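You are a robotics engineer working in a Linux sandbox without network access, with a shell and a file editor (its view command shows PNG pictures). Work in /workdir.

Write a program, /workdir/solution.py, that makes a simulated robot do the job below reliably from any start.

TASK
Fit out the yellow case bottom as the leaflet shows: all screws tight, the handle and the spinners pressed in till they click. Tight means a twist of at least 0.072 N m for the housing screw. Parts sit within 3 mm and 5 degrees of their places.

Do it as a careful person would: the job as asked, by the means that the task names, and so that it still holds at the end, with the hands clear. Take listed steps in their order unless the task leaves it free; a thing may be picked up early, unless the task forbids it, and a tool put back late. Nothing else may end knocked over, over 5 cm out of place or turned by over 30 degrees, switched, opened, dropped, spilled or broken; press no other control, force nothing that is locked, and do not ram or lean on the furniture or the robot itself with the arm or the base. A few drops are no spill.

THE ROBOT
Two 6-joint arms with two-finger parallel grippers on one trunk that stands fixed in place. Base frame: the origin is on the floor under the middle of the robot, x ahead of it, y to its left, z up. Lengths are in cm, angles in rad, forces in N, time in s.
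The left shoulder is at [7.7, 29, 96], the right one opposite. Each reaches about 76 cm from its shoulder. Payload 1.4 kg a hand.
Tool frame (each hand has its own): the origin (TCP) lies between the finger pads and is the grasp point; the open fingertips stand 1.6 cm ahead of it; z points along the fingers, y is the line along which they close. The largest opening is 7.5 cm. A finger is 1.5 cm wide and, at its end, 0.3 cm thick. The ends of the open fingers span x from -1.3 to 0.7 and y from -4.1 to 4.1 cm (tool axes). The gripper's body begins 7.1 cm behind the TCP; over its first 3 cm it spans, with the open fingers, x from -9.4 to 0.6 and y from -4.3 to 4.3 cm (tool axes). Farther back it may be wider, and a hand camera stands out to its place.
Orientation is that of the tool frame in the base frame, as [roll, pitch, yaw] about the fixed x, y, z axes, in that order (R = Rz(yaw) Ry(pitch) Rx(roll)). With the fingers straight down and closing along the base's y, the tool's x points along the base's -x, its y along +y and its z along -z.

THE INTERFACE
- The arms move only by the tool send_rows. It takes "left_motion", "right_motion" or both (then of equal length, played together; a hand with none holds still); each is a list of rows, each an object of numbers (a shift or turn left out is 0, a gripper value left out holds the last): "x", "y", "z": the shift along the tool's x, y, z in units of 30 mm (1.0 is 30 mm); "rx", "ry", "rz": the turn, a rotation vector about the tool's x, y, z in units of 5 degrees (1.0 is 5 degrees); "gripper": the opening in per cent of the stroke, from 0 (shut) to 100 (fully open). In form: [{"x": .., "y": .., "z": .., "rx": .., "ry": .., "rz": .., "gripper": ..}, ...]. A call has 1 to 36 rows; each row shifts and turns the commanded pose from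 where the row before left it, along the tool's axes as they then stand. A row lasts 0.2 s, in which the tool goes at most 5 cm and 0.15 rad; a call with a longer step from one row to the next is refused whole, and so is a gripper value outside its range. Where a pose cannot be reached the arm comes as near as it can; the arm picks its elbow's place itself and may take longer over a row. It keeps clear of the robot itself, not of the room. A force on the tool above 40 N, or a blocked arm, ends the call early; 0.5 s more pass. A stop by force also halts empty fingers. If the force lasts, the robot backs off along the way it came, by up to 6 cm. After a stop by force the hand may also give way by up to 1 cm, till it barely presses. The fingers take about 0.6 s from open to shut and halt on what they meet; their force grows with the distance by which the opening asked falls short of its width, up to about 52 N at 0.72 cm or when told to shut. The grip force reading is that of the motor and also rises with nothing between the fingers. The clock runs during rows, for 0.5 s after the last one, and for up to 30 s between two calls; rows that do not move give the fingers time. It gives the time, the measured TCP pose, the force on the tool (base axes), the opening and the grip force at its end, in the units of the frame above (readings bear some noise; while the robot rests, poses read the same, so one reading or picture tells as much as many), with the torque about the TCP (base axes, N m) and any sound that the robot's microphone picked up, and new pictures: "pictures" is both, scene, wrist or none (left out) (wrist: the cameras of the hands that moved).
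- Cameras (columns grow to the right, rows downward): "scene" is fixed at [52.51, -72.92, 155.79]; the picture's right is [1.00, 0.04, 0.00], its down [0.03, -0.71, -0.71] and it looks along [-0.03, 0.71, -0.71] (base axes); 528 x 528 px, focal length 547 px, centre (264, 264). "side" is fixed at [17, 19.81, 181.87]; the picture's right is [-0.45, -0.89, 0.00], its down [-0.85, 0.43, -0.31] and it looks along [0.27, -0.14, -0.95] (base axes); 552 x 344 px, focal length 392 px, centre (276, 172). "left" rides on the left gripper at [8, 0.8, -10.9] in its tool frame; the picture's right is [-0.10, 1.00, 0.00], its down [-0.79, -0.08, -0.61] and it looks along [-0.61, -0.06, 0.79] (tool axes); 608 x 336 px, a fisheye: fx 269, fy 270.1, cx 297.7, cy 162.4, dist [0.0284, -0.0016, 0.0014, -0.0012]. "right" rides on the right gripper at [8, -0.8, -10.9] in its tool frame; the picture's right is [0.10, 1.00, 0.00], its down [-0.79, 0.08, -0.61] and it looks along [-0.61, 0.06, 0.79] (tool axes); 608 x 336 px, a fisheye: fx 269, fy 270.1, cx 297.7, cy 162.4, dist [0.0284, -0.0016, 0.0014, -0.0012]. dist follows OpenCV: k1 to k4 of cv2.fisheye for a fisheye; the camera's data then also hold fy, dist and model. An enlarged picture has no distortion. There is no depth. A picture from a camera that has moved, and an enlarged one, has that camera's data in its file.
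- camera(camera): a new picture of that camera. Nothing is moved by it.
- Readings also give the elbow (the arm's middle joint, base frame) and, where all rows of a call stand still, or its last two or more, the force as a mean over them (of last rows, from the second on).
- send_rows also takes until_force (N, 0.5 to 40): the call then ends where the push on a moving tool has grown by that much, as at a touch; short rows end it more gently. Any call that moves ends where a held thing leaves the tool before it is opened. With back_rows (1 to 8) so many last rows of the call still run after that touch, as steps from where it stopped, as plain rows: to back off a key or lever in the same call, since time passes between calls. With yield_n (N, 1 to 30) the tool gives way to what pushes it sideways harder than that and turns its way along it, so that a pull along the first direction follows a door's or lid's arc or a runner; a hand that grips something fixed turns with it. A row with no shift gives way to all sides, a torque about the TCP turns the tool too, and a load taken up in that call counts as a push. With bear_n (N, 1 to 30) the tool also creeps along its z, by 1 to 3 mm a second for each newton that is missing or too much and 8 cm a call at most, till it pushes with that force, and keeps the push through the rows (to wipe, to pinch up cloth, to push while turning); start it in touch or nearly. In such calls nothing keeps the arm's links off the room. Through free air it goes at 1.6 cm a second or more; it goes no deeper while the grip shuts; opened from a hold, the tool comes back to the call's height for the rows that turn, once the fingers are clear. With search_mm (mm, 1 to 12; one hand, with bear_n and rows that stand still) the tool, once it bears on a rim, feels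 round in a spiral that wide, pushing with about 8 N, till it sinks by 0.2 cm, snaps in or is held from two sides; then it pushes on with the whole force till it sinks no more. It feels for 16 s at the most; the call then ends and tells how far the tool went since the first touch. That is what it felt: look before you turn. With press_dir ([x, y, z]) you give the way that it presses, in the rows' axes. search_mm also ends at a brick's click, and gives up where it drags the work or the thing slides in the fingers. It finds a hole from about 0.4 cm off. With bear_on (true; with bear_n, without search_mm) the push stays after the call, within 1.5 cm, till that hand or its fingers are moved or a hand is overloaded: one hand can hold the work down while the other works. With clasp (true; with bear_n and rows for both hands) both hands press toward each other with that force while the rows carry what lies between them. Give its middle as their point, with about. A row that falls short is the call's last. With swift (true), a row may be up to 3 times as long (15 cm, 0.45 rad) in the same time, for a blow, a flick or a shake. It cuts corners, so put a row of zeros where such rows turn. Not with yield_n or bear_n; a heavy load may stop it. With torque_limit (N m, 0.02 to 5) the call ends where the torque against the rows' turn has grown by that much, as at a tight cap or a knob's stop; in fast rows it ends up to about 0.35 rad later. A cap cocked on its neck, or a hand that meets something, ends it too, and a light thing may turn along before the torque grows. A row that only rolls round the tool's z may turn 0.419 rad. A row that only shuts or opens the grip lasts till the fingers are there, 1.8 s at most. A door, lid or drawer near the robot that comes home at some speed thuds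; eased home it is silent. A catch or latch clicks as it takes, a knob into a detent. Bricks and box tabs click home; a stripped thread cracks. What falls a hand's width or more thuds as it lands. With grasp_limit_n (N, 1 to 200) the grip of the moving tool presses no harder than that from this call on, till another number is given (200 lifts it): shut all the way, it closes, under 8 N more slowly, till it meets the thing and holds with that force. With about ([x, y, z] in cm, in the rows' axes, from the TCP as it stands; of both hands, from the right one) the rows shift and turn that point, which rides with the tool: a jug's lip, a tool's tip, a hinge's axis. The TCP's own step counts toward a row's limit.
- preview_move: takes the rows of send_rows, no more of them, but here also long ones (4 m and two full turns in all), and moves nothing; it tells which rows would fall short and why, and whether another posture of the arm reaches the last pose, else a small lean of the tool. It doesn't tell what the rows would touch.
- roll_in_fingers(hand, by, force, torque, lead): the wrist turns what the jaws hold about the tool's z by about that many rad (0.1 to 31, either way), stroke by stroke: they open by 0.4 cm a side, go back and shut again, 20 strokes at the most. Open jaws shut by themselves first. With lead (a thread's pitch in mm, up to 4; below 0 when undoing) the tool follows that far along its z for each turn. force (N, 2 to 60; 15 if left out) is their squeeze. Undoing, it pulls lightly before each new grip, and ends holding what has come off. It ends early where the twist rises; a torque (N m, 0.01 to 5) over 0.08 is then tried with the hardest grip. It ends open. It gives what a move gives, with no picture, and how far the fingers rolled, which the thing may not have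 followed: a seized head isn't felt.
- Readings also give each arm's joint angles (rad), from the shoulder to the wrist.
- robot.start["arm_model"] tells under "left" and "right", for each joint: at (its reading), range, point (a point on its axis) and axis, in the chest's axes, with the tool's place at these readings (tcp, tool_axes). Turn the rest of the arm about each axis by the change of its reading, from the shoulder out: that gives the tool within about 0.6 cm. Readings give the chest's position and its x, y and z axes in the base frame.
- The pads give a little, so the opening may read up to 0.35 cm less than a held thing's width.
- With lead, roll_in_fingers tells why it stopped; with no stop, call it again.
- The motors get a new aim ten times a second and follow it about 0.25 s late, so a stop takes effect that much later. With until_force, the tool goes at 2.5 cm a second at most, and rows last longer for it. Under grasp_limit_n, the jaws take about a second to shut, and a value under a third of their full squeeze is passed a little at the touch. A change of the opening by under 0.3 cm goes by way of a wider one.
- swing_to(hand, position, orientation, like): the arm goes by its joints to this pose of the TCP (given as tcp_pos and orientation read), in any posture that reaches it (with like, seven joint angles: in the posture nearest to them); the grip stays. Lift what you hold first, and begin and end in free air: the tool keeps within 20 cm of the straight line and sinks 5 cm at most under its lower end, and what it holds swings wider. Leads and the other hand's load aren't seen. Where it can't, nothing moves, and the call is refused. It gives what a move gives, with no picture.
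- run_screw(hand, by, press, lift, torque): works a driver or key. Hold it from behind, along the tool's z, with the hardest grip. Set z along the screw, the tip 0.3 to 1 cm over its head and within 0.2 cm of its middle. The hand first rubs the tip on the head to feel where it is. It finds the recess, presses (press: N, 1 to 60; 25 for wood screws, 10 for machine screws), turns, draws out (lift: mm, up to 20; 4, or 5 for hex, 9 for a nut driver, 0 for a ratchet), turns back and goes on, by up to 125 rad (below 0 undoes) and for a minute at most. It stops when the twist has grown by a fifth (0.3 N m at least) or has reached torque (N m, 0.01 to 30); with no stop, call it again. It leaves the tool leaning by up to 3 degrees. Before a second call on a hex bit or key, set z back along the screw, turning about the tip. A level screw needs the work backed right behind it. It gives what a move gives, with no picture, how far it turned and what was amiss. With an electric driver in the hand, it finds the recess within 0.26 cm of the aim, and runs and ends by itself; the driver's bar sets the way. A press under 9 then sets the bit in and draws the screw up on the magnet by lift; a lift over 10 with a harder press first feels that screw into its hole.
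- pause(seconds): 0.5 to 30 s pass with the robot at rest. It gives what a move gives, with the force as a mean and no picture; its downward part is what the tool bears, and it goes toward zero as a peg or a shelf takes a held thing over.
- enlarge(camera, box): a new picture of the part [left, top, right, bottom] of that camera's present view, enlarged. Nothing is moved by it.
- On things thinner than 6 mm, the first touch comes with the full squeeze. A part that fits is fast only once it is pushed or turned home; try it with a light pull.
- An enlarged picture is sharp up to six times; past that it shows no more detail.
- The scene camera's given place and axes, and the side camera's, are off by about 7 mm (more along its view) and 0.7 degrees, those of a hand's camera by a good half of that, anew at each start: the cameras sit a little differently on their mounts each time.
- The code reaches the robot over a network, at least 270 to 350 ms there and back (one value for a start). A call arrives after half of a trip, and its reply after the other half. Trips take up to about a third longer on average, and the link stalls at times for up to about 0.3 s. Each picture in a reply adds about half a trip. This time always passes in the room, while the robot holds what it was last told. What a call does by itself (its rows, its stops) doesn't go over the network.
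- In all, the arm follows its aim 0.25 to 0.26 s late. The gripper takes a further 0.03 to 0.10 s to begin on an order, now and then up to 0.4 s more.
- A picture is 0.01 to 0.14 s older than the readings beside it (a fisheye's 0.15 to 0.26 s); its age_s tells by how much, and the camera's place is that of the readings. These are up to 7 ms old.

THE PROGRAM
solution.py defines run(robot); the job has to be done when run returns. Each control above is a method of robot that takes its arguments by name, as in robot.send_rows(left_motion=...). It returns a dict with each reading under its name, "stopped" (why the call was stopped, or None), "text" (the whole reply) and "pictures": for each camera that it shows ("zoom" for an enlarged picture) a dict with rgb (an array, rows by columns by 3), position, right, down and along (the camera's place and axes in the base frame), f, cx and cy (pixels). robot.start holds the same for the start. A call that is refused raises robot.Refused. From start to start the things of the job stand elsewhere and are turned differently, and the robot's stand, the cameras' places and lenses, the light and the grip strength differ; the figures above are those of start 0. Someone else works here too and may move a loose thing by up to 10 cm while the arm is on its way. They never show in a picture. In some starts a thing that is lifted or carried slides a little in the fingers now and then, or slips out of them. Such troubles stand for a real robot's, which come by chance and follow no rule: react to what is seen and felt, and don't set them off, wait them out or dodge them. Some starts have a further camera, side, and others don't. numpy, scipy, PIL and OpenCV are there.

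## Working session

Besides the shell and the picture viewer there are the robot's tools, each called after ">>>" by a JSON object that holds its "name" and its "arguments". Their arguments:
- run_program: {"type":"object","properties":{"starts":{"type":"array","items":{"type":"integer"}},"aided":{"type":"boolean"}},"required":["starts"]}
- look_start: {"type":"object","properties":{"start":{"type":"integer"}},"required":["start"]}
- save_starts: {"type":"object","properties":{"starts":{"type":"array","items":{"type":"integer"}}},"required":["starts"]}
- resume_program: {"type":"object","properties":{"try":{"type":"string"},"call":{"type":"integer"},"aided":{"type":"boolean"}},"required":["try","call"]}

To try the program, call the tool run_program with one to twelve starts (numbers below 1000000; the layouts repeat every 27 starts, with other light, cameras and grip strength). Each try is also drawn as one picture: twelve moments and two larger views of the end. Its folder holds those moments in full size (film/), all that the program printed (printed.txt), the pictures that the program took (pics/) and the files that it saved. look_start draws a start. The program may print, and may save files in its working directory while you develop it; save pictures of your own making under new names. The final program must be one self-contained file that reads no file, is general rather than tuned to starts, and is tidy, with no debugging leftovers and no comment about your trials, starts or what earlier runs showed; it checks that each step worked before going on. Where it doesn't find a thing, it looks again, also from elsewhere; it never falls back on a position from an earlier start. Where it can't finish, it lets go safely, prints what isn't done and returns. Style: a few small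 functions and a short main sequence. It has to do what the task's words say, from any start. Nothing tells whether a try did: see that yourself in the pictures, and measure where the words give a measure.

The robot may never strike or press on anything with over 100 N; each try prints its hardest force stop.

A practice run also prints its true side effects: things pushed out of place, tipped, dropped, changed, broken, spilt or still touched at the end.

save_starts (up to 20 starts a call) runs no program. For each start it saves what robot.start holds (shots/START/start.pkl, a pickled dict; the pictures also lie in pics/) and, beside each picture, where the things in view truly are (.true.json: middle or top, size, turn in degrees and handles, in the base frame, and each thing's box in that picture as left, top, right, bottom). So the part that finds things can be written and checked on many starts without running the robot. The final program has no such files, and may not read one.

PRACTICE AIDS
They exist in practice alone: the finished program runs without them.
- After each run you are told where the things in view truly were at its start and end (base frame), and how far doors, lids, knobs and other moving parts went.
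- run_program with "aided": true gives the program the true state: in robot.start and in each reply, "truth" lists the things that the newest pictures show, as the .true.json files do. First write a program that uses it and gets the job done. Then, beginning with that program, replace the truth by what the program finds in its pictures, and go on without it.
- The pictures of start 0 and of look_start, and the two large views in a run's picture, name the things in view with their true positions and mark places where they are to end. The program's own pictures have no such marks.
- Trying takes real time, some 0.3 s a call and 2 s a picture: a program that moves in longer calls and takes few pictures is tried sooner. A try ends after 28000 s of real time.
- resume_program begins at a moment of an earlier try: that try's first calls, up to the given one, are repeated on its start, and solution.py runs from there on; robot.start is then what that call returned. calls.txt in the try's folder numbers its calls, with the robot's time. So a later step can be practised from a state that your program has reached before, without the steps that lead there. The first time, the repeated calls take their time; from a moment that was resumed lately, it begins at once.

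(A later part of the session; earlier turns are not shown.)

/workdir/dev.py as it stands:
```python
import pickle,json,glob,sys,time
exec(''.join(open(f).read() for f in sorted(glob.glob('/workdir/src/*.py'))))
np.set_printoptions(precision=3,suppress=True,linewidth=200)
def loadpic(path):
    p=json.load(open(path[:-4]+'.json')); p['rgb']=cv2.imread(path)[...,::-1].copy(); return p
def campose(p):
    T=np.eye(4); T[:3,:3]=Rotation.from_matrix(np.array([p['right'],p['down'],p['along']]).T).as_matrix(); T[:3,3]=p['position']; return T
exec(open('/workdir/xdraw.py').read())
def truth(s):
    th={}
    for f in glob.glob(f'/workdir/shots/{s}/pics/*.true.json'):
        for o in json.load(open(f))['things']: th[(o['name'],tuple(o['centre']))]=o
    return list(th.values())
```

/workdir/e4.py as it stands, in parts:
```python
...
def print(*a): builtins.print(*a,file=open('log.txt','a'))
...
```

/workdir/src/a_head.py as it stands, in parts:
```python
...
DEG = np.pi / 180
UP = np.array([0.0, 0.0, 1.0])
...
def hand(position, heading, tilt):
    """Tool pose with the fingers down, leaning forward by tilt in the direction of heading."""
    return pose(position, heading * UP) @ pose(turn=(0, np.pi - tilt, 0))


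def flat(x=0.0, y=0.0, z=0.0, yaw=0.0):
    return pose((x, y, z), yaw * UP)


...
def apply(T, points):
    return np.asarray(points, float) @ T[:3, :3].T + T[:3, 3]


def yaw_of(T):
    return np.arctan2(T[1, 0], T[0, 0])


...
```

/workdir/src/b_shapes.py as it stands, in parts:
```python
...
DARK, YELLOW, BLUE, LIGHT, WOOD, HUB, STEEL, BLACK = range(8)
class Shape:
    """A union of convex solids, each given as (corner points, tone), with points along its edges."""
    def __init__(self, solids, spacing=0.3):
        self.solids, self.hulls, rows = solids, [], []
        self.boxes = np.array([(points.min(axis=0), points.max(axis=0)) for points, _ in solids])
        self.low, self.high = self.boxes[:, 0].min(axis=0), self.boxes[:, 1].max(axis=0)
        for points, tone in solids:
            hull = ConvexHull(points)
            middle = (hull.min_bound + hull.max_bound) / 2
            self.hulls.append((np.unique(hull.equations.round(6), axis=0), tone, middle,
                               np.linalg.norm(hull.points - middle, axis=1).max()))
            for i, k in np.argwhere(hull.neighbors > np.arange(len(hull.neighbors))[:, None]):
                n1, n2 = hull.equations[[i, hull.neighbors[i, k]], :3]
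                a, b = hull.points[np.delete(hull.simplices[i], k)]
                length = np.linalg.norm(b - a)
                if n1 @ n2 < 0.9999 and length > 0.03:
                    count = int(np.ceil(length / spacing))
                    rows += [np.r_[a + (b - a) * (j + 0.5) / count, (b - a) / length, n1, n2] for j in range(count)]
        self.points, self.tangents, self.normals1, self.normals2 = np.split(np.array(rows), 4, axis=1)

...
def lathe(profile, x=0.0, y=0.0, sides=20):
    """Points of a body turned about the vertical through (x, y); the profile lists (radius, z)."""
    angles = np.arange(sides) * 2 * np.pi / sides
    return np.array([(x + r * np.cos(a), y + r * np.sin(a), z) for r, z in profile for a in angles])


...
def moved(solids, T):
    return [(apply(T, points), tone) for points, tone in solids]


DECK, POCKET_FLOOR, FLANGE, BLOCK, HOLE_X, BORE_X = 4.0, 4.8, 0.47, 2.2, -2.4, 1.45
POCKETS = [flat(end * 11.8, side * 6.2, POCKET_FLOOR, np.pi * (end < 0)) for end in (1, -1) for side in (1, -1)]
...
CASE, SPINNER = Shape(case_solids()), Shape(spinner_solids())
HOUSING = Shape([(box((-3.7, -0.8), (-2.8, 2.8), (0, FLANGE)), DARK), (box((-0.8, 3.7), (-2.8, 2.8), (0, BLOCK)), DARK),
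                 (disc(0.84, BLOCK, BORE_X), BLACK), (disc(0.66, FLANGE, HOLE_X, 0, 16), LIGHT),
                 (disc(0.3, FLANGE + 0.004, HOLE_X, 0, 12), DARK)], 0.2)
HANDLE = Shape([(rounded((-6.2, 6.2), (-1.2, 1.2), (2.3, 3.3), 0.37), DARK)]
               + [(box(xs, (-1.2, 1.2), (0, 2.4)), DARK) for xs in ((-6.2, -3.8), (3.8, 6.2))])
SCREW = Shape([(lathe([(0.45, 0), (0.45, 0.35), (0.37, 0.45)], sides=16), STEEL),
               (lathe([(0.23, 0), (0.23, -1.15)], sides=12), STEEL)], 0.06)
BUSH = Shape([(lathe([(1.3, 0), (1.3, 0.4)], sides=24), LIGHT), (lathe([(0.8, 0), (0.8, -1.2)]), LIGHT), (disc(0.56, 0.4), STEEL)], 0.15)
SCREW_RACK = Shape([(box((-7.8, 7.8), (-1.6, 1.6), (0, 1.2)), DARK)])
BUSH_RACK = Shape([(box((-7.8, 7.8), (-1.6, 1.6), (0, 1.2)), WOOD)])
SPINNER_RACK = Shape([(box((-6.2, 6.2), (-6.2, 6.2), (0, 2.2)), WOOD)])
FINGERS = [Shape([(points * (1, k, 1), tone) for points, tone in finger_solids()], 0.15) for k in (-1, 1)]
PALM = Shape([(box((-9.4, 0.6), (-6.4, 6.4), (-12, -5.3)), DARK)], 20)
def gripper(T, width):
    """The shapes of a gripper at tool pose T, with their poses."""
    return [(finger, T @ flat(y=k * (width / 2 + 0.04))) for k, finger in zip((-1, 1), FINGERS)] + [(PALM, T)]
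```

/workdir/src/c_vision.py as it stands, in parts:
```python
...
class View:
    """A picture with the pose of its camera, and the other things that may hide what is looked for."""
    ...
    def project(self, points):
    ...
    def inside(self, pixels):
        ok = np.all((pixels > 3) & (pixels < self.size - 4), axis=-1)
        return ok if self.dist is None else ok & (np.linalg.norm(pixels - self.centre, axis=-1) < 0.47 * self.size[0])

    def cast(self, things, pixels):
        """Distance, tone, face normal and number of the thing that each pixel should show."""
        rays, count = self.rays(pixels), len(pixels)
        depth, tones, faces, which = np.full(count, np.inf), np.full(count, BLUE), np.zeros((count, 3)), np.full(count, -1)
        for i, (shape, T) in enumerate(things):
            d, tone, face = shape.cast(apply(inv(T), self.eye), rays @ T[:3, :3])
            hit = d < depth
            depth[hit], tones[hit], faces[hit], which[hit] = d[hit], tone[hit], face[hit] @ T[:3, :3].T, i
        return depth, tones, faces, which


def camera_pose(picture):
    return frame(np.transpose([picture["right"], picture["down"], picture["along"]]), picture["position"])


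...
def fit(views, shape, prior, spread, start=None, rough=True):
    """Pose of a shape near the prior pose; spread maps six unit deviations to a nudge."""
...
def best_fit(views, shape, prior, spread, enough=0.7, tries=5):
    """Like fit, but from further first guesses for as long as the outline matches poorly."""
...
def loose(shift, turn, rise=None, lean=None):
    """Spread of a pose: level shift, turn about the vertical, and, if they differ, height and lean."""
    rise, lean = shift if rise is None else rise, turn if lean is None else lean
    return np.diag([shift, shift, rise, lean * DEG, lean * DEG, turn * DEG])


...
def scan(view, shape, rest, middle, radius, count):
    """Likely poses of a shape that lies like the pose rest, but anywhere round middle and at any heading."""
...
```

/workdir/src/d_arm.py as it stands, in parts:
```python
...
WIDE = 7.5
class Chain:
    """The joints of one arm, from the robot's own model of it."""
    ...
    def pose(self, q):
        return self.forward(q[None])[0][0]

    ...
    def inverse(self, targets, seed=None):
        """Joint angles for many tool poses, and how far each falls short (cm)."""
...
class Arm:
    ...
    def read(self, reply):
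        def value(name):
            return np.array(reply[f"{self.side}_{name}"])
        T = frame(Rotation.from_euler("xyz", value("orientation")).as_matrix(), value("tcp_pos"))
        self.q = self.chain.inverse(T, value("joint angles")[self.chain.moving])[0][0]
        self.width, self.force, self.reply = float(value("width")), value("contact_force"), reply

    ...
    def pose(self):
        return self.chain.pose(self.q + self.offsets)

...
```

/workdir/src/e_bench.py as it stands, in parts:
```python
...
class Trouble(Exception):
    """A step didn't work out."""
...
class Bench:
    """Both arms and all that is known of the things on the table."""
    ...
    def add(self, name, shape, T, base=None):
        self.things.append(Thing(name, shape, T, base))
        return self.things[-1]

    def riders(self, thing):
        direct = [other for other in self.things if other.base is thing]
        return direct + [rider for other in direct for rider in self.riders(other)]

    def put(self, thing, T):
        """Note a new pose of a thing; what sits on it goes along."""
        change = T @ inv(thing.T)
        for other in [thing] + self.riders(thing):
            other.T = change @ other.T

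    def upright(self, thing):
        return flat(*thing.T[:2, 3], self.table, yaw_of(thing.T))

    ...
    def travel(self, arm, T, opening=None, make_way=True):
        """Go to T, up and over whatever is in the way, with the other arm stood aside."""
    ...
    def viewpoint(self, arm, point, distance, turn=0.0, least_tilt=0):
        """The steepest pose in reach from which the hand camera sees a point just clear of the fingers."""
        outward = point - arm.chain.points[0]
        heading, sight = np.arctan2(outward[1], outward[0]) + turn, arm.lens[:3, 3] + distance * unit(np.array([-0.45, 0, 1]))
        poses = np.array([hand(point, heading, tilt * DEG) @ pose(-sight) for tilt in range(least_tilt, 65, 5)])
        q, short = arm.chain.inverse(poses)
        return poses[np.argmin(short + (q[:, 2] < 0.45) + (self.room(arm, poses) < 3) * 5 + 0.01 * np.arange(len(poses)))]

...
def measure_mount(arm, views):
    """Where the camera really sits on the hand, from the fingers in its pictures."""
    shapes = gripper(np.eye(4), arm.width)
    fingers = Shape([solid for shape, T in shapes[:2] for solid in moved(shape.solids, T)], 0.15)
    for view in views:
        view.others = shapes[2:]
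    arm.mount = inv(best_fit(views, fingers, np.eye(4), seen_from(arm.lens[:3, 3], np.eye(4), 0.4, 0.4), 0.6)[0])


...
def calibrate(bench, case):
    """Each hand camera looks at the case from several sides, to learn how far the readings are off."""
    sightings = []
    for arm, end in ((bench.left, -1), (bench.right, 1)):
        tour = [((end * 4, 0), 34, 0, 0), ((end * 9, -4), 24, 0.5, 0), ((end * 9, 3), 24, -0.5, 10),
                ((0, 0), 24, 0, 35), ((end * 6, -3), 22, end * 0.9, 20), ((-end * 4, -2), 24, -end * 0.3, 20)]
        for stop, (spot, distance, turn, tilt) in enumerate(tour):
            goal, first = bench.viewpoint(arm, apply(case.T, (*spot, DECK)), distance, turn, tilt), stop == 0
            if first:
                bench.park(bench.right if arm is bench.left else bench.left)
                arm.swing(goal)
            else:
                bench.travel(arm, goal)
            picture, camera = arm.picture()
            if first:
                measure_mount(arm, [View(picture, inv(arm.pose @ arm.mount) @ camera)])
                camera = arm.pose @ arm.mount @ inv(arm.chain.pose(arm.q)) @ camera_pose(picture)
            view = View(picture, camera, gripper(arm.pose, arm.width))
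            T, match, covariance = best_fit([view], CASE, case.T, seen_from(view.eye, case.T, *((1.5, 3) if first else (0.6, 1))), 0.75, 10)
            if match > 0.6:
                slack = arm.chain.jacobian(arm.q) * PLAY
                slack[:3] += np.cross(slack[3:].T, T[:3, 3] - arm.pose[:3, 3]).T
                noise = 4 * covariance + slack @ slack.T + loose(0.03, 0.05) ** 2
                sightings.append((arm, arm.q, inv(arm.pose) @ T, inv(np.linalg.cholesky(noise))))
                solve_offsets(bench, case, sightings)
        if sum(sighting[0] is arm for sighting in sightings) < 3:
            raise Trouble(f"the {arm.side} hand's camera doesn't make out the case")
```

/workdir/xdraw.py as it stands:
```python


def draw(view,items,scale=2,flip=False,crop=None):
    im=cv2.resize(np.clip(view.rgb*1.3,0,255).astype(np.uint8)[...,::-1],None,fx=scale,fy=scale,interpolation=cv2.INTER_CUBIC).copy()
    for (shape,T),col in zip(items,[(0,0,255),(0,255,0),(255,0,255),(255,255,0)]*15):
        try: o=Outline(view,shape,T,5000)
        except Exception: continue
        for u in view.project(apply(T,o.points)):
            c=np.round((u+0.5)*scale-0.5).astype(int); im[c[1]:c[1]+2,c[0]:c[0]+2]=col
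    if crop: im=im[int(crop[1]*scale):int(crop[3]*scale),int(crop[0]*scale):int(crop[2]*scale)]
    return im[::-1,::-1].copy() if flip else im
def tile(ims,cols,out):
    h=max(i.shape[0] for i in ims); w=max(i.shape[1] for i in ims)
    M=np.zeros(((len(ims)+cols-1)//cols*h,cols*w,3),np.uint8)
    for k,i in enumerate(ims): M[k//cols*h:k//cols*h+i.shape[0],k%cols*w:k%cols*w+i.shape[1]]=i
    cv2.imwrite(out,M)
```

View /workdir/pics/sv.png

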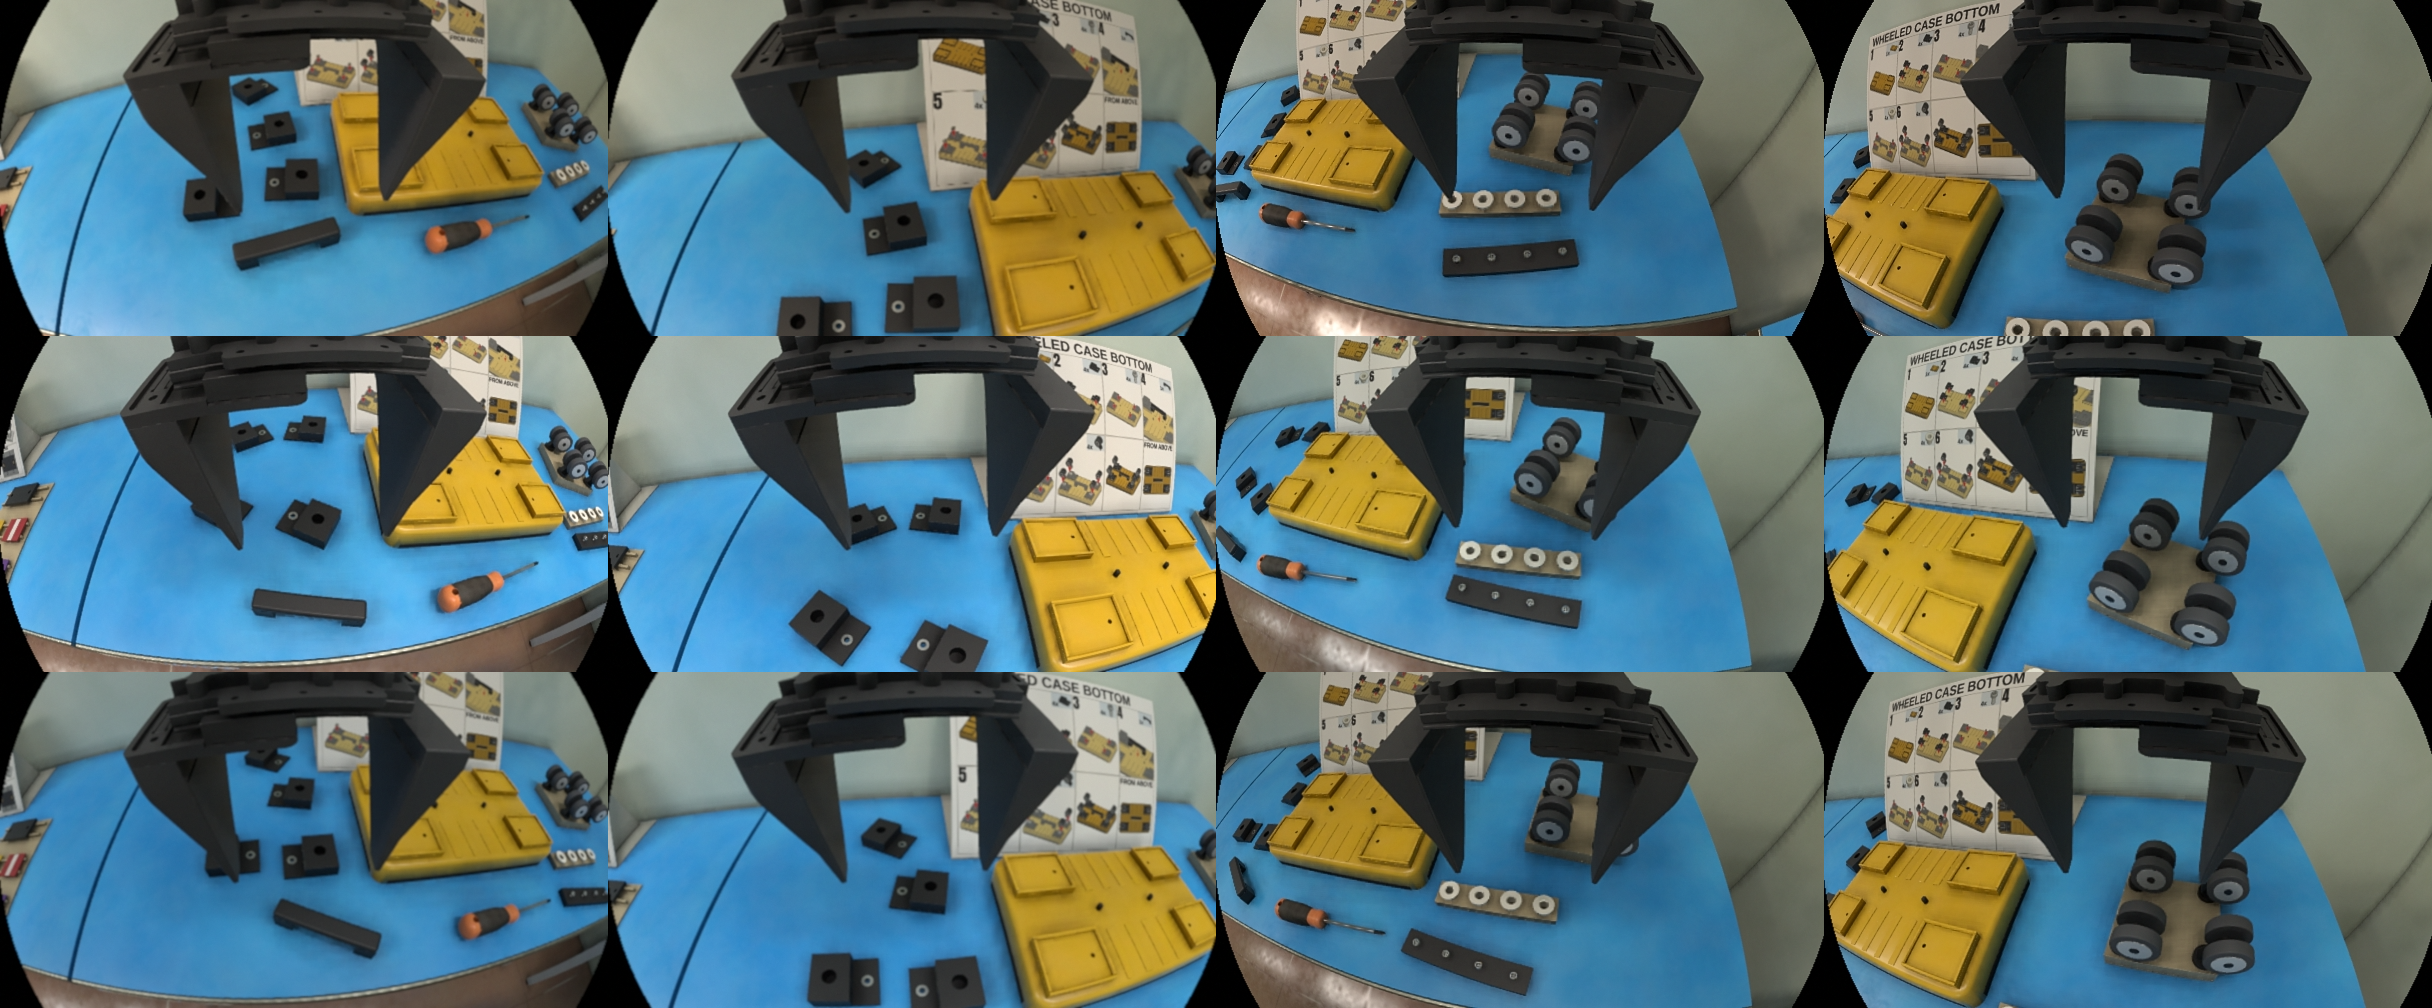

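```bash
cd /workdir && python3 - <<'EOF'
import re
s=open('src/b_shapes.py').read()
s=s.replace('''FINGERS = [''','''SCREW_SLOTS, BUSH_SLOTS = ([flat(x, 0, z) for x in (-6, -2, 2, 6)] for z in (1.55, 1.6))
SPINNER_SLOTS = [pose((x, y, 2.25), (0, 2 * DEG, 0)) for x in (-4.5, 4.5) for y in (-4.5, 4.5)]
FINGERS = [''')
open('src/b_shapes.py','w').write(s)
EOF
cat > t17.py <<'EOF'
exec(open('dev.py').read())
def stocked(rack,part,slots): return Shape(rack.solids+[s for T in slots for s in moved(part.solids,T)])
SETS={'screws':stocked(SCREW_RACK,SCREW,SCREW_SLOTS),'bushes':stocked(BUSH_RACK,BUSH,BUSH_SLOTS),'spinners':stocked(SPINNER_RACK,SPINNER,SPINNER_SLOTS),'housing':HOUSING,'handle':HANDLE}
ims=[]
for run in ('012_start7','012_start12','012_start2'):
    for n in ('left0','left1','right0','right1'):
        pic,cam,P,w,cT=pickle.load(open(f'runs/{run}/survey_{n}.pkl','rb'))
        v=View(pic,cam,gripper(P,w)+[(CASE,cT)]); items=[]
        for name in {'left0':('housing','handle'),'left1':('housing',),'right0':('screws','bushes'),'right1':('spinners',)}[n]:
            t=time.time(); sh=SETS[name]
            gs=scan(v,sh,flat(z=cT[2,3]),(52,32 if 'left' in n else -32),26,10 if name=='housing' else 4); t1=time.time()-t
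            res=[]
            for g in gs:
                T,m,c=fit([v],sh,g,loose(1,8,.3,.5))
                res.append((m,T)); 
            print(run,n,name,'%.1f %.1f'%(t1,time.time()-t),' | '.join('%.2f (%.1f %.1f %.1f %.0f)'%(m,*T[:2,3],T[2,3]-cT[2,3],yaw_of(T)/DEG) for m,T in res))
            items+=[(sh,T) for m,T in res if m>.55]
        ims.append(draw(v,items,1,True))
tile(ims,4,'pics/sv.png')
EOF
python3 t17.py
```

```text
012_start7 left0 housing 0.8 2.8 0.88 (63.3 33.3 -0.3 -82) | 0.94 (53.1 30.5 -0.3 -94) | 0.31 (53.9 29.6 -0.1 175) | 0.25 (63.7 33.4 0.1 -144) | 0.36 (62.9 33.1 0.0 97) | 0.35 (53.0 30.4 -0.1 85) | 0.34 (50.9 41.4 -0.0 -84) | 0.48 (64.0 32.5 0.1 -174) | 0.83 (51.0 41.5 -0.2 94) | 0.36 (51.9 40.7 0.1 -175)
012_start7 left0 handle 0.4 0.9 0.92 (43.5 31.6 -0.3 102) | 0.92 (43.5 31.6 -0.3 -78) | 0.21 (53.1 41.2 0.2 -27) | 0.20 (53.1 41.2 0.2 153)
012_start7 left1 housing 0.6 2.2 0.22 (53.2 29.8 -0.0 174) | 0.97 (53.4 30.8 -0.1 -94) | 0.95 (63.6 33.7 -0.2 -81) | 0.28 (53.3 30.6 -0.0 87) | 0.32 (64.6 32.9 -0.1 -172) | 0.35 (63.4 33.4 0.0 97) | 0.40 (51.6 31.8 -0.1 -143) | 0.83 (76.3 37.0 -0.2 130) | 0.51 (76.2 38.1 0.2 -142) | 0.21 (52.4 30.0 -0.0 -3)
012_start7 right0 screws 0.4 1.0 0.92 (41.6 -28.0 -0.1 -79) | 0.92 (41.6 -28.0 -0.1 101) | 0.63 (42.4 -31.9 -0.1 101) | 0.63 (42.4 -31.9 -0.1 -79)
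012_start7 right0 bushes 0.4 1.0 0.90 (48.9 -25.8 -0.1 97) | 0.90 (48.9 -25.8 -0.1 -83) | 0.08 (61.1 -57.4 -0.1 -177) | 0.08 (61.1 -57.4 -0.1 3)
012_start7 right1 spinners 0.4 1.4 0.17 (73.3 -11.0 -0.2 -74) | 0.85 (62.4 -30.6 -0.1 -102) | 0.16 (63.0 -32.5 -0.4 169) | 0.19 (73.1 -12.3 0.2 21)
012_start12 left0 housing 0.6 1.7 0.87 (52.2 28.6 -0.4 -123) | 0.25 (51.3 27.8 -0.0 151) | 0.81 (72.4 27.1 0.1 -104) | 0.30 (52.0 28.6 -0.1 57) | 0.87 (72.9 26.0 0.3 165) | 0.25 (71.7 28.0 0.1 -154) | 0.63 (72.4 27.1 0.2 77) | 0.26 (52.2 27.3 -0.0 -33) | 0.41 (73.1 36.6 0.3 -166) | 0.16 (51.2 30.0 0.0 -88)
012_start12 left0 handle 0.3 0.8 0.94 (39.7 29.8 -0.3 77) | 0.94 (39.7 29.8 -0.3 -103) | 0.23 (68.6 30.3 0.0 91) | 0.22 (68.6 30.3 0.0 -88)
012_start12 left1 housing 0.4 1.9 0.90 (73.4 27.3 -0.3 -104) | 0.38 (56.4 42.1 0.1 -125) | 0.25 (56.0 40.0 0.1 147) | 0.89 (55.9 41.2 -0.1 57) | 0.36 (74.0 26.6 0.1 -155) | 0.35 (73.1 27.4 0.0 76) | 0.49 (73.7 26.4 0.2 166) | 0.98 (52.4 28.8 -0.1 -123) | 0.18 (52.7 28.3 -0.0 61) | 0.91 (72.9 37.8 -0.1 113)
012_start12 right0 screws 0.3 1.0 0.90 (40.7 -27.9 -0.3 84) | 0.90 (40.7 -27.9 -0.3 -96) | 0.28 (54.6 -33.3 0.0 -114) | 0.28 (54.6 -33.3 0.0 66)
012_start12 right0 bushes 0.3 1.1 0.89 (46.2 -27.9 -0.2 89) | 0.89 (46.2 -27.9 -0.2 -91) | 0.22 (74.1 -21.8 0.2 9) | 0.22 (74.1 -21.8 0.2 -171)
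012_start12 right1 spinners 0.4 1.3 0.87 (59.9 -33.7 -0.2 -112) | 0.15 (59.7 -35.3 0.2 159) | 0.16 (76.3 -18.4 -0.1 161) | 0.75 (58.6 -36.9 -0.1 68)
012_start2 left0 housing 0.5 1.9 0.86 (65.0 29.2 -0.1 -103) | 0.92 (52.0 27.6 -0.4 -90) | 0.16 (51.6 28.0 -0.1 -154) | 0.20 (65.8 29.6 0.1 -165) | 0.21 (51.6 26.8 -0.0 179) | 0.39 (51.8 27.5 -0.0 89) | 0.23 (52.7 37.1 0.0 -177) | 0.48 (65.8 28.2 0.1 167) | 0.29 (64.7 29.5 0.1 79) | 0.36 (51.6 37.6 0.0 134)
012_start2 left0 handle 0.3 0.8 0.88 (41.2 26.7 -0.2 -118) | 0.89 (41.2 26.7 -0.2 62) | 0.20 (63.4 31.0 0.1 126) | 0.20 (63.3 31.0 0.1 -54)
012_start2 left1 housing 0.5 1.9 0.93 (65.8 29.6 -0.3 -103) | 0.37 (66.3 28.6 -0.2 168) | 0.38 (78.0 34.0 0.1 147) | 0.97 (53.5 38.6 -0.1 93) | 0.19 (53.3 38.7 -0.0 -100) | 0.32 (52.6 37.5 -0.0 -174) | 0.33 (65.7 29.7 0.0 78) | 0.86 (77.2 33.8 -0.2 61) | 0.46 (78.6 34.7 0.4 173) | 0.18 (53.4 39.5 -0.1 -178)
012_start2 right0 screws 0.3 0.8 0.92 (37.4 -22.3 -0.1 80) | 0.92 (37.4 -22.3 -0.1 -100) | 0.66 (36.7 -26.2 0.0 80) | 0.66 (36.7 -26.2 0.0 -100)
012_start2 right0 bushes 0.2 0.9 0.91 (45.6 -24.8 -0.2 87) | 0.90 (45.6 -24.8 -0.2 -93) | 0.66 (45.8 -20.8 -0.2 87) | 0.66 (45.8 -20.8 -0.2 -93)
012_start2 right1 spinners 0.3 1.3 0.84 (59.9 -34.8 -0.2 -99) | 0.23 (75.3 -10.6 0.2 -72) | 0.77 (59.4 -38.2 -0.2 81) | 0.16 (60.2 -36.4 -0.6 171)
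```

View /workdir/pics/sv.png

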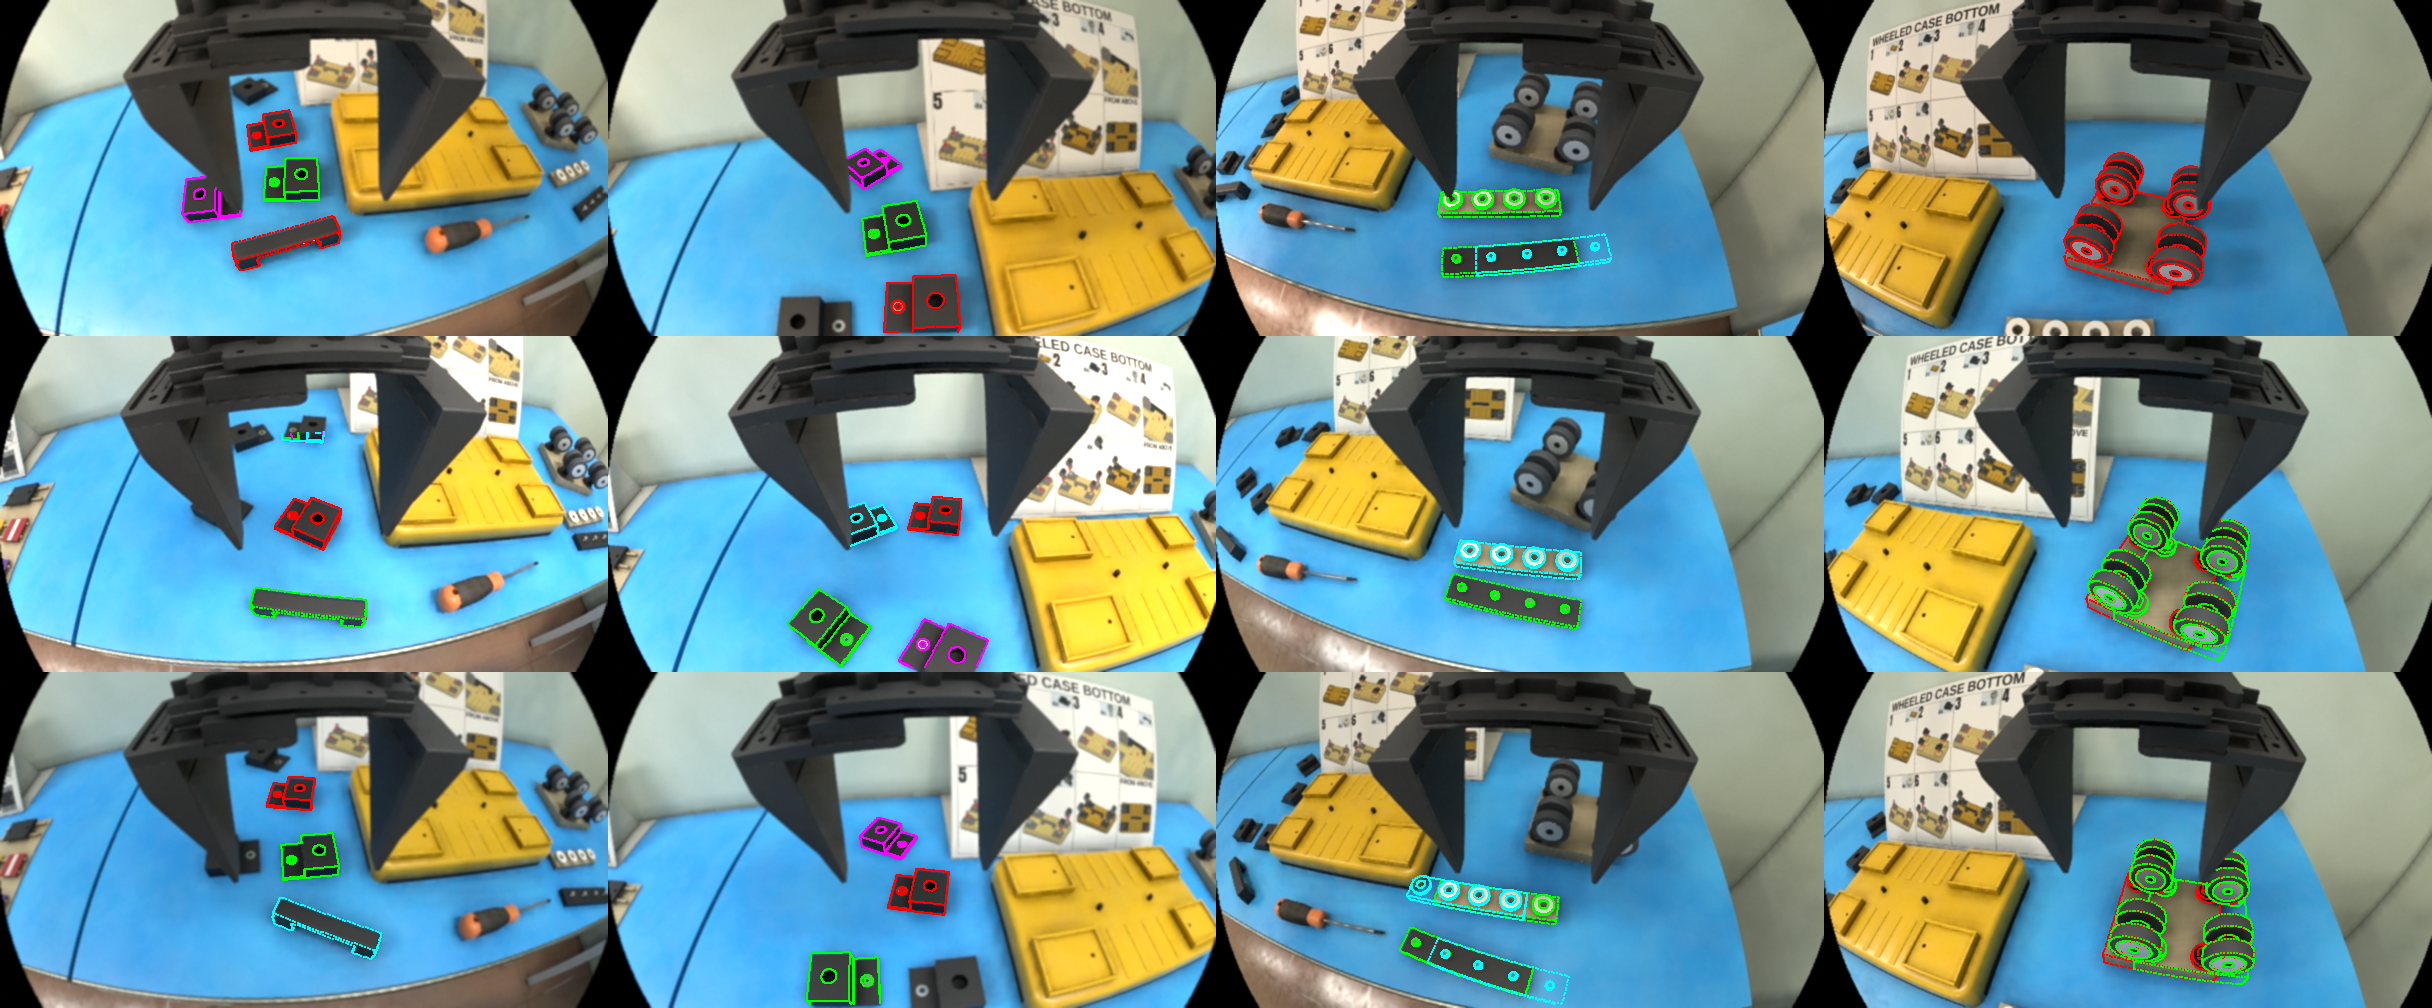

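```bash
cd /workdir && ls runs/*/pics | grep -i zoom | head -3; f=$(ls runs/*/pics/*zoom*.json | head -1); cat $f; python3 - <<'EOF'
exec(open('dev.py').read())
import glob
for f in glob.glob('runs/*/pics/*zoom*.png')[:60:6]: print(f,cv2.imread(f).shape, json.load(open(f[:-4]+'.json')).get('f'))
st=pickle.load(open('shots/0/start.pkl','rb')); ch=Chain(st,'left'); print(ch.limits, ch.points, ch.axes)
P=np.array([hand((50+k%10,20,80),0,0.5) for k in range(2000)]); t=time.time(); q,s=ch.inverse(P); print(time.time()-t,q[:3])
EOF
head -20 runs/012_start7/calls.txt
```

```text
001_zoom.json
001_zoom.png
002_zoom.json
{"position": [52.51, -72.92, 155.79], "right": [0.9993, 0.0366, 0.0], "down": [0.0259, -0.7064, -0.7074], "along": [-0.0259, 0.7069, -0.7069], "f": 1068.9, "cx": 11.7, "cy": 301.2, "age_s": 0.022}runs/006_start2/pics/011_zoom.png (608, 608, 3) 1227.7
runs/006_start2/pics/017_zoom.png (608, 608, 3) 1074.7
runs/006_start16/pics/024_zoom.png (608, 608, 3) 689.9
runs/007_start0/pics/012_zoom.png (608, 608, 3) 1040.9
runs/007_start0/pics/030_zoom.png (608, 608, 3) 688.8
runs/006_start4/pics/005_zoom.png (608, 608, 3) 1030.9
runs/004_start0/pics/071_zoom.png (608, 608, 3) 467.7
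runs/006_start14/pics/005_zoom.png (608, 608, 3) 1026.9
runs/005_start0/pics/011_zoom.png (344, 552, 3) 1798.2
runs/005_start0/pics/062_zoom.png (608, 608, 3) 511.2
[[-2.583 -1.536  0.035 -1.536  0.035 -2.059]
 [ 3.019  2.059  3.054  1.536  3.107  2.059]] [[  6.022  29.998  91.9  ]
 [  7.762  29.007  95.99 ]
 [ 12.85   26.115 121.73 ]
 [ 34.775  13.656 122.42 ]
 [ 38.235  11.695 115.03 ]
 [ 34.805  13.606 111.49 ]] [[ 0.     0.    -1.   ]
 [ 0.494  0.869  0.   ]
 [ 0.494  0.869  0.   ]
 [ 0.494  0.869  0.   ]
 [ 0.869 -0.494  0.004]
 [ 0.001  0.01   1.   ]]
0.0635676383972168 [[0.245 0.603 1.819 0.232 1.688 0.217]
 [0.24  0.634 1.767 0.253 1.685 0.212]
 [0.234 0.665 1.713 0.276 1.682 0.207]]
1 2.4 s send_rows
2 4.7 s send_rows
3 5.7 s swing_to
4 7.1 s send_rows
5 8.7 s swing_to
6 10.2 s send_rows
7 10.5 s camera
8 13.4 s send_rows
9 13.8 s camera
10 17.3 s send_rows
11 17.6 s camera
12 22.4 s send_rows
13 22.8 s camera
14 28.0 s send_rows
15 28.4 s camera
16 33.8 s send_rows
17 34.1 s camera
18 38.0 s send_rows
19 42.3 s send_rows
20 43.3 s swing_to
```

```bash
cd /workdir && python3 - <<'EOF'
exec(open('dev.py').read())
ims=[]
for run in ('012_start7','012_start12','012_start2'):
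    pic,cam,P,w,cT=pickle.load(open(f'runs/{run}/survey_left0.pkl','rb'))
    im=pic['rgb'][::-1,::-1,::-1][190:290,400:570]
    ims.append(cv2.resize(im,None,fx=4,fy=4,interpolation=cv2.INTER_CUBIC))
tile(ims,3,'pics/drv.png')
for s in (7,12,2): print([o for o in truth(s) if 'driver' in o['name']])
EOF
```

```text
[{'name': 'cross screwdriver', 'centre': [41.5, 2.5, 75.5], 'size': [20.4, 3.4, 3.1], 'yaw': -89.0, 'tilt': 0, 'foot_top_z': [74.0, 77.1], 'handles': [[41.4, 8.2, 75.5]], 'box': [171, 111, 296, 141]}]
[{'name': 'cross screwdriver', 'centre': [38.2, 4.6, 75.5], 'size': [20.4, 3.4, 3.1], 'yaw': -82.0, 'tilt': 0, 'foot_top_z': [74.0, 77.1], 'handles': [[37.4, 10.2, 75.5]], 'box': [220, 103, 346, 132]}]
[]
```

View /workdir/pics/drv.png

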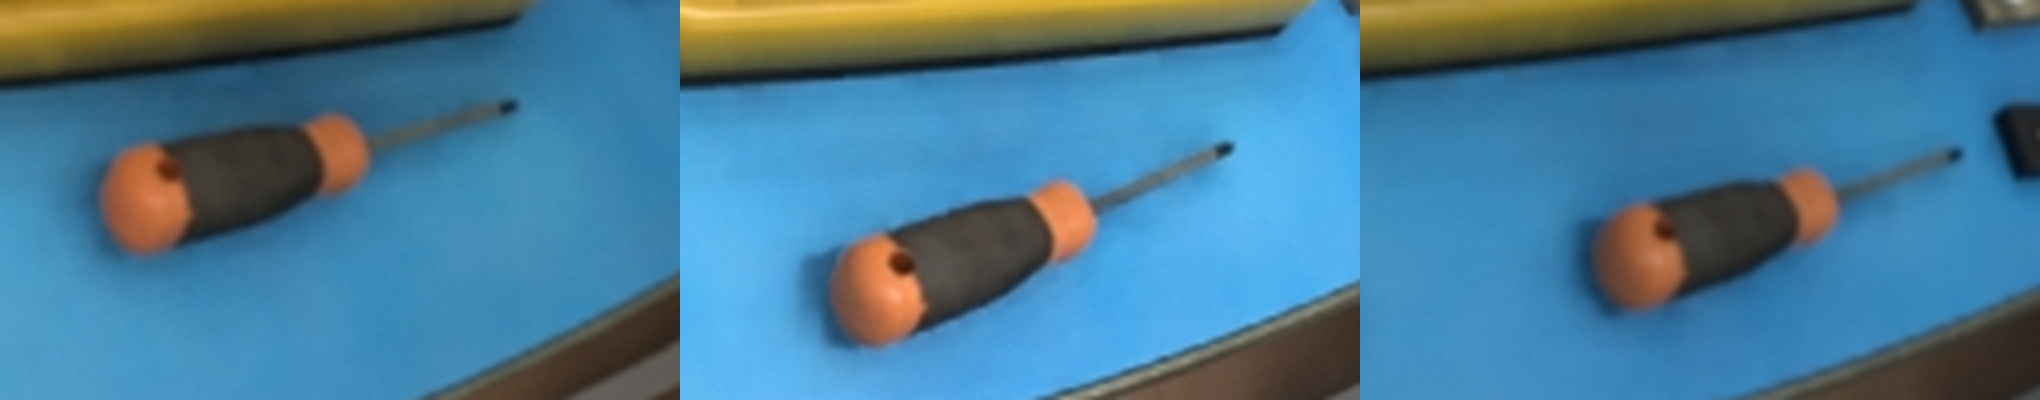

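```bash
cd /workdir && python3 - <<'EOF'
s=open('src/b_shapes.py').read()
s=s.replace('''SCREW_SLOTS, BUSH''','''DRIVER = Shape([(lathe(profile, sides=12)[:, [2, 0, 1]] + 1.55 * UP, tone) for profile, tone in (
    ([(0.8, -10.2), (1.45, -9.4), (1.6, -7.3)], YELLOW), ([(1.6, -7.3), (1.55, -3.5), (1.15, -1)], DARK),
    ([(1.15, -1), (1.3, 0.4), (0.9, 1.3)], YELLOW), ([(0.27, 1.3), (0.27, 10.2)], STEEL))])
SCREW_SLOTS, BUSH''')
s=s.replace('''DECK, POCKET''','''def joined(shapes):
    """One shape out of several, each given with its pose."""
    return Shape([solid for shape, T in shapes for solid in moved(shape.solids, T)], min(shape.spacing for shape, _ in shapes))


DECK, POCKET''',1)
s=s.replace("self.solids, self.hulls, rows = solids, [], []","self.solids, self.spacing, self.hulls, rows = solids, spacing, [], []")
s=s.replace("\n\n\n\n","\n\n").replace("\n\n\n\n","\n\n\n")
open('src/b_shapes.py','w').write(s)

s=open('src/c_vision.py').read()
s=s.replace('''def camera_pose(picture):''','''    def share_shown(self, shape, T):
        """How much of a shape lies in the picture and in front of the other things."""
        points = apply(T, shape.points[::max(1, len(shape.points) // 150)])
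        pixels = self.project(points)
        return np.mean(self.inside(pixels) & (self.cast(self.others, pixels)[0] > np.linalg.norm(points - self.eye, axis=1) - 0.3))


def camera_pose(picture):''').replace("return depth, tones, faces, which\n\n\n    def share","return depth, tones, faces, which\n\n    def share")
open('src/c_vision.py','w').write(s)

s=open('src/e_bench.py').read()
s=s.replace('''    fingers = Shape([solid for shape, T in shapes[:2] for solid in moved(shape.solids, T)], 0.15)
''','').replace("best_fit(views, fingers,","best_fit(views, joined(shapes[:2]),")
s=s.replace("(0.6, 1))), 0.75, 10)","(0.6, 1))), 0.66, 10)")
s+='''

def spot(bench, view, shape, middle, radius, wanted, without=(), rest=None):
    """Up to so many poses at which a view shows a shape lying on the table, other than where known things are."""
    view.others = view.gripper + [(thing.shape, thing.T) for thing in bench.things if thing not in without]
    guesses = scan(view, shape, flat(z=bench.table) if rest is None else rest, middle, radius, 3 + 3 * wanted)
    fits, found = [fit([view], shape, guess, loose(1, 8, 0.3, 0.5)) for guess in guesses], []
    for T, match, _ in sorted(fits, key=lambda result: -result[1]):
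        if len(found) < wanted and match > 0.72 and view.share_shown(shape, T) > 0.75:
            found.append(T)
            view.others.append((shape, T))
    return found


STOCK = {"housing": (HOUSING, 4, None, None, []), "handle": (HANDLE, 1, None, None, []),
         "screw rack": (SCREW_RACK, 1, "screw", SCREW, SCREW_SLOTS), "bush rack": (BUSH_RACK, 1, "bush", BUSH, BUSH_SLOTS),
         "spinner rack": (SPINNER_RACK, 1, "spinner", SPINNER, SPINNER_SLOTS), "screwdriver": (DRIVER, 1, None, None, [])}


def survey(bench):
    """Look over the table, from place to place, till all the things are found."""
    def missing():
        return {name: entry[1] - len(bench.named(name)) for name, entry in STOCK.items() if entry[1] > len(bench.named(name))}
    for x, y in ((44, -28), (60, -32), (45, 28), (63, 33), (70, 42), (50, 45), (42, 5), (44, -42), (68, -42), (72, 25), (66, -20)):
        arm, middle = bench.left if y > 0 else bench.right, np.array([x, y, bench.table])
        if set(missing()) - {"screwdriver"}:
            bench.travel(arm, bench.viewpoint(arm, middle, 34), WIDE)
            view = bench.look(arm)
            for name, wanted in missing().items():
                shape, _, part, part_shape, slots = STOCK[name]
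                for T in spot(bench, view, joined([(shape, np.eye(4))] + [(part_shape, slot) for slot in slots]), middle, 28, wanted):
                    thing = bench.add(name, shape, T)
                    for slot in slots:
                        bench.add(part, part_shape, T @ slot, thing)
                    bench.put(thing, bench.upright(thing))
                    log('found', name, T[:3, 3], yaw_of(T) / DEG)  #L
    if set(missing()) - {"screwdriver"}:
        raise Trouble(f"not found on the table: {missing()}")
'''
s=s.replace('''    def riders(self''','''    def named(self, name):
        return [thing for thing in self.things if thing.name == name]

    def riders(self''')
open('src/e_bench.py','w').write(s)
EOF
cat > t18.py <<'EOF'
exec(open('dev.py').read())
def log(*a): print(*a)
class R: start=pickle.load(open('shots/7/start.pkl','rb'))
ims=[]
for run in ('012_start7','012_start12','012_start2'):
    bench=Bench(R); bench.travel=lambda *a: None
    names=['right0','right1','left0','left1']
    def look(arm):
        pic,cam,P,w,cT=pickle.load(open(f'runs/{run}/survey_{names.pop(0)}.pkl','rb'))
        if not bench.things: bench.add('case',CASE,cT); bench.table=cT[2,3]
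        v=View(pic,cam); v.gripper=gripper(P,w); vs.append(v); print('look',time.time()-t); return v
    vs=[]; bench.look=look; t=time.time()
    try: survey(bench)
    except IndexError: print('more looks needed')
    print(time.time()-t)
    for v in vs: v.others=v.gripper; ims.append(draw(v,[(t.shape,t.T) for t in bench.things],1,True))
tile(ims,4,'pics/sv.png')
EOF
python3 t18.py
```

```text
look 0.04479694366455078
found screw rack [ 41.632 -28.005  73.878] -79.26282561853395
found bush rack [ 48.916 -25.773  73.862] -82.91449987998234
look 12.824639320373535
found spinner rack [ 62.405 -30.618  73.86 ] -102.07522533979254
look 22.98077082633972
found housing [53.139 30.543 73.73 ] -93.4861247331028
found housing [63.283 33.337 73.726] -82.01969472612085
found handle [43.495 31.628 73.749] 102.03803328404513
look 30.127065420150757
found housing [76.285 36.971 73.815] 128.79040781427204
more looks needed
34.25133204460144
look 0.06253623962402344
found screw rack [ 40.713 -27.919  73.519] 83.58208787299245
found bush rack [ 46.181 -27.949  73.59 ] -90.61875352044095
look 14.08746337890625
found spinner rack [ 59.91  -33.734  73.67 ] -111.64690015219621
look 23.231114149093628
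found housing [52.173 28.571 73.454] -123.07848882559628
found handle [39.706 29.759 73.569] 77.02780834563647
look 28.83388090133667
found housing [72.857 37.832 73.756] 113.6148561280529
found housing [73.408 27.341 73.551] -104.05751377527304
found housing [55.916 41.223 73.689] 56.62271305612369
32.45047426223755
look 0.04439496994018555
found screw rack [ 37.431 -22.254  73.726] 79.70019496978901
found bush rack [ 45.565 -24.802  73.627] -93.45190224264468
look 9.899051666259766
found spinner rack [ 59.909 -34.782  73.653] -98.89674234675135
look 18.41441297531128
found housing [52.025 27.64  73.522] -90.00268619242455
found housing [65.004 29.24  73.817] -102.8426771438298
found handle [41.181 26.744 73.651] -117.80342221458388
look 23.92563271522522
found housing [53.541 38.584 73.751] 92.65384185790789
found housing [77.111 33.833 73.676] 60.70757592551316
27.111076831817627
```

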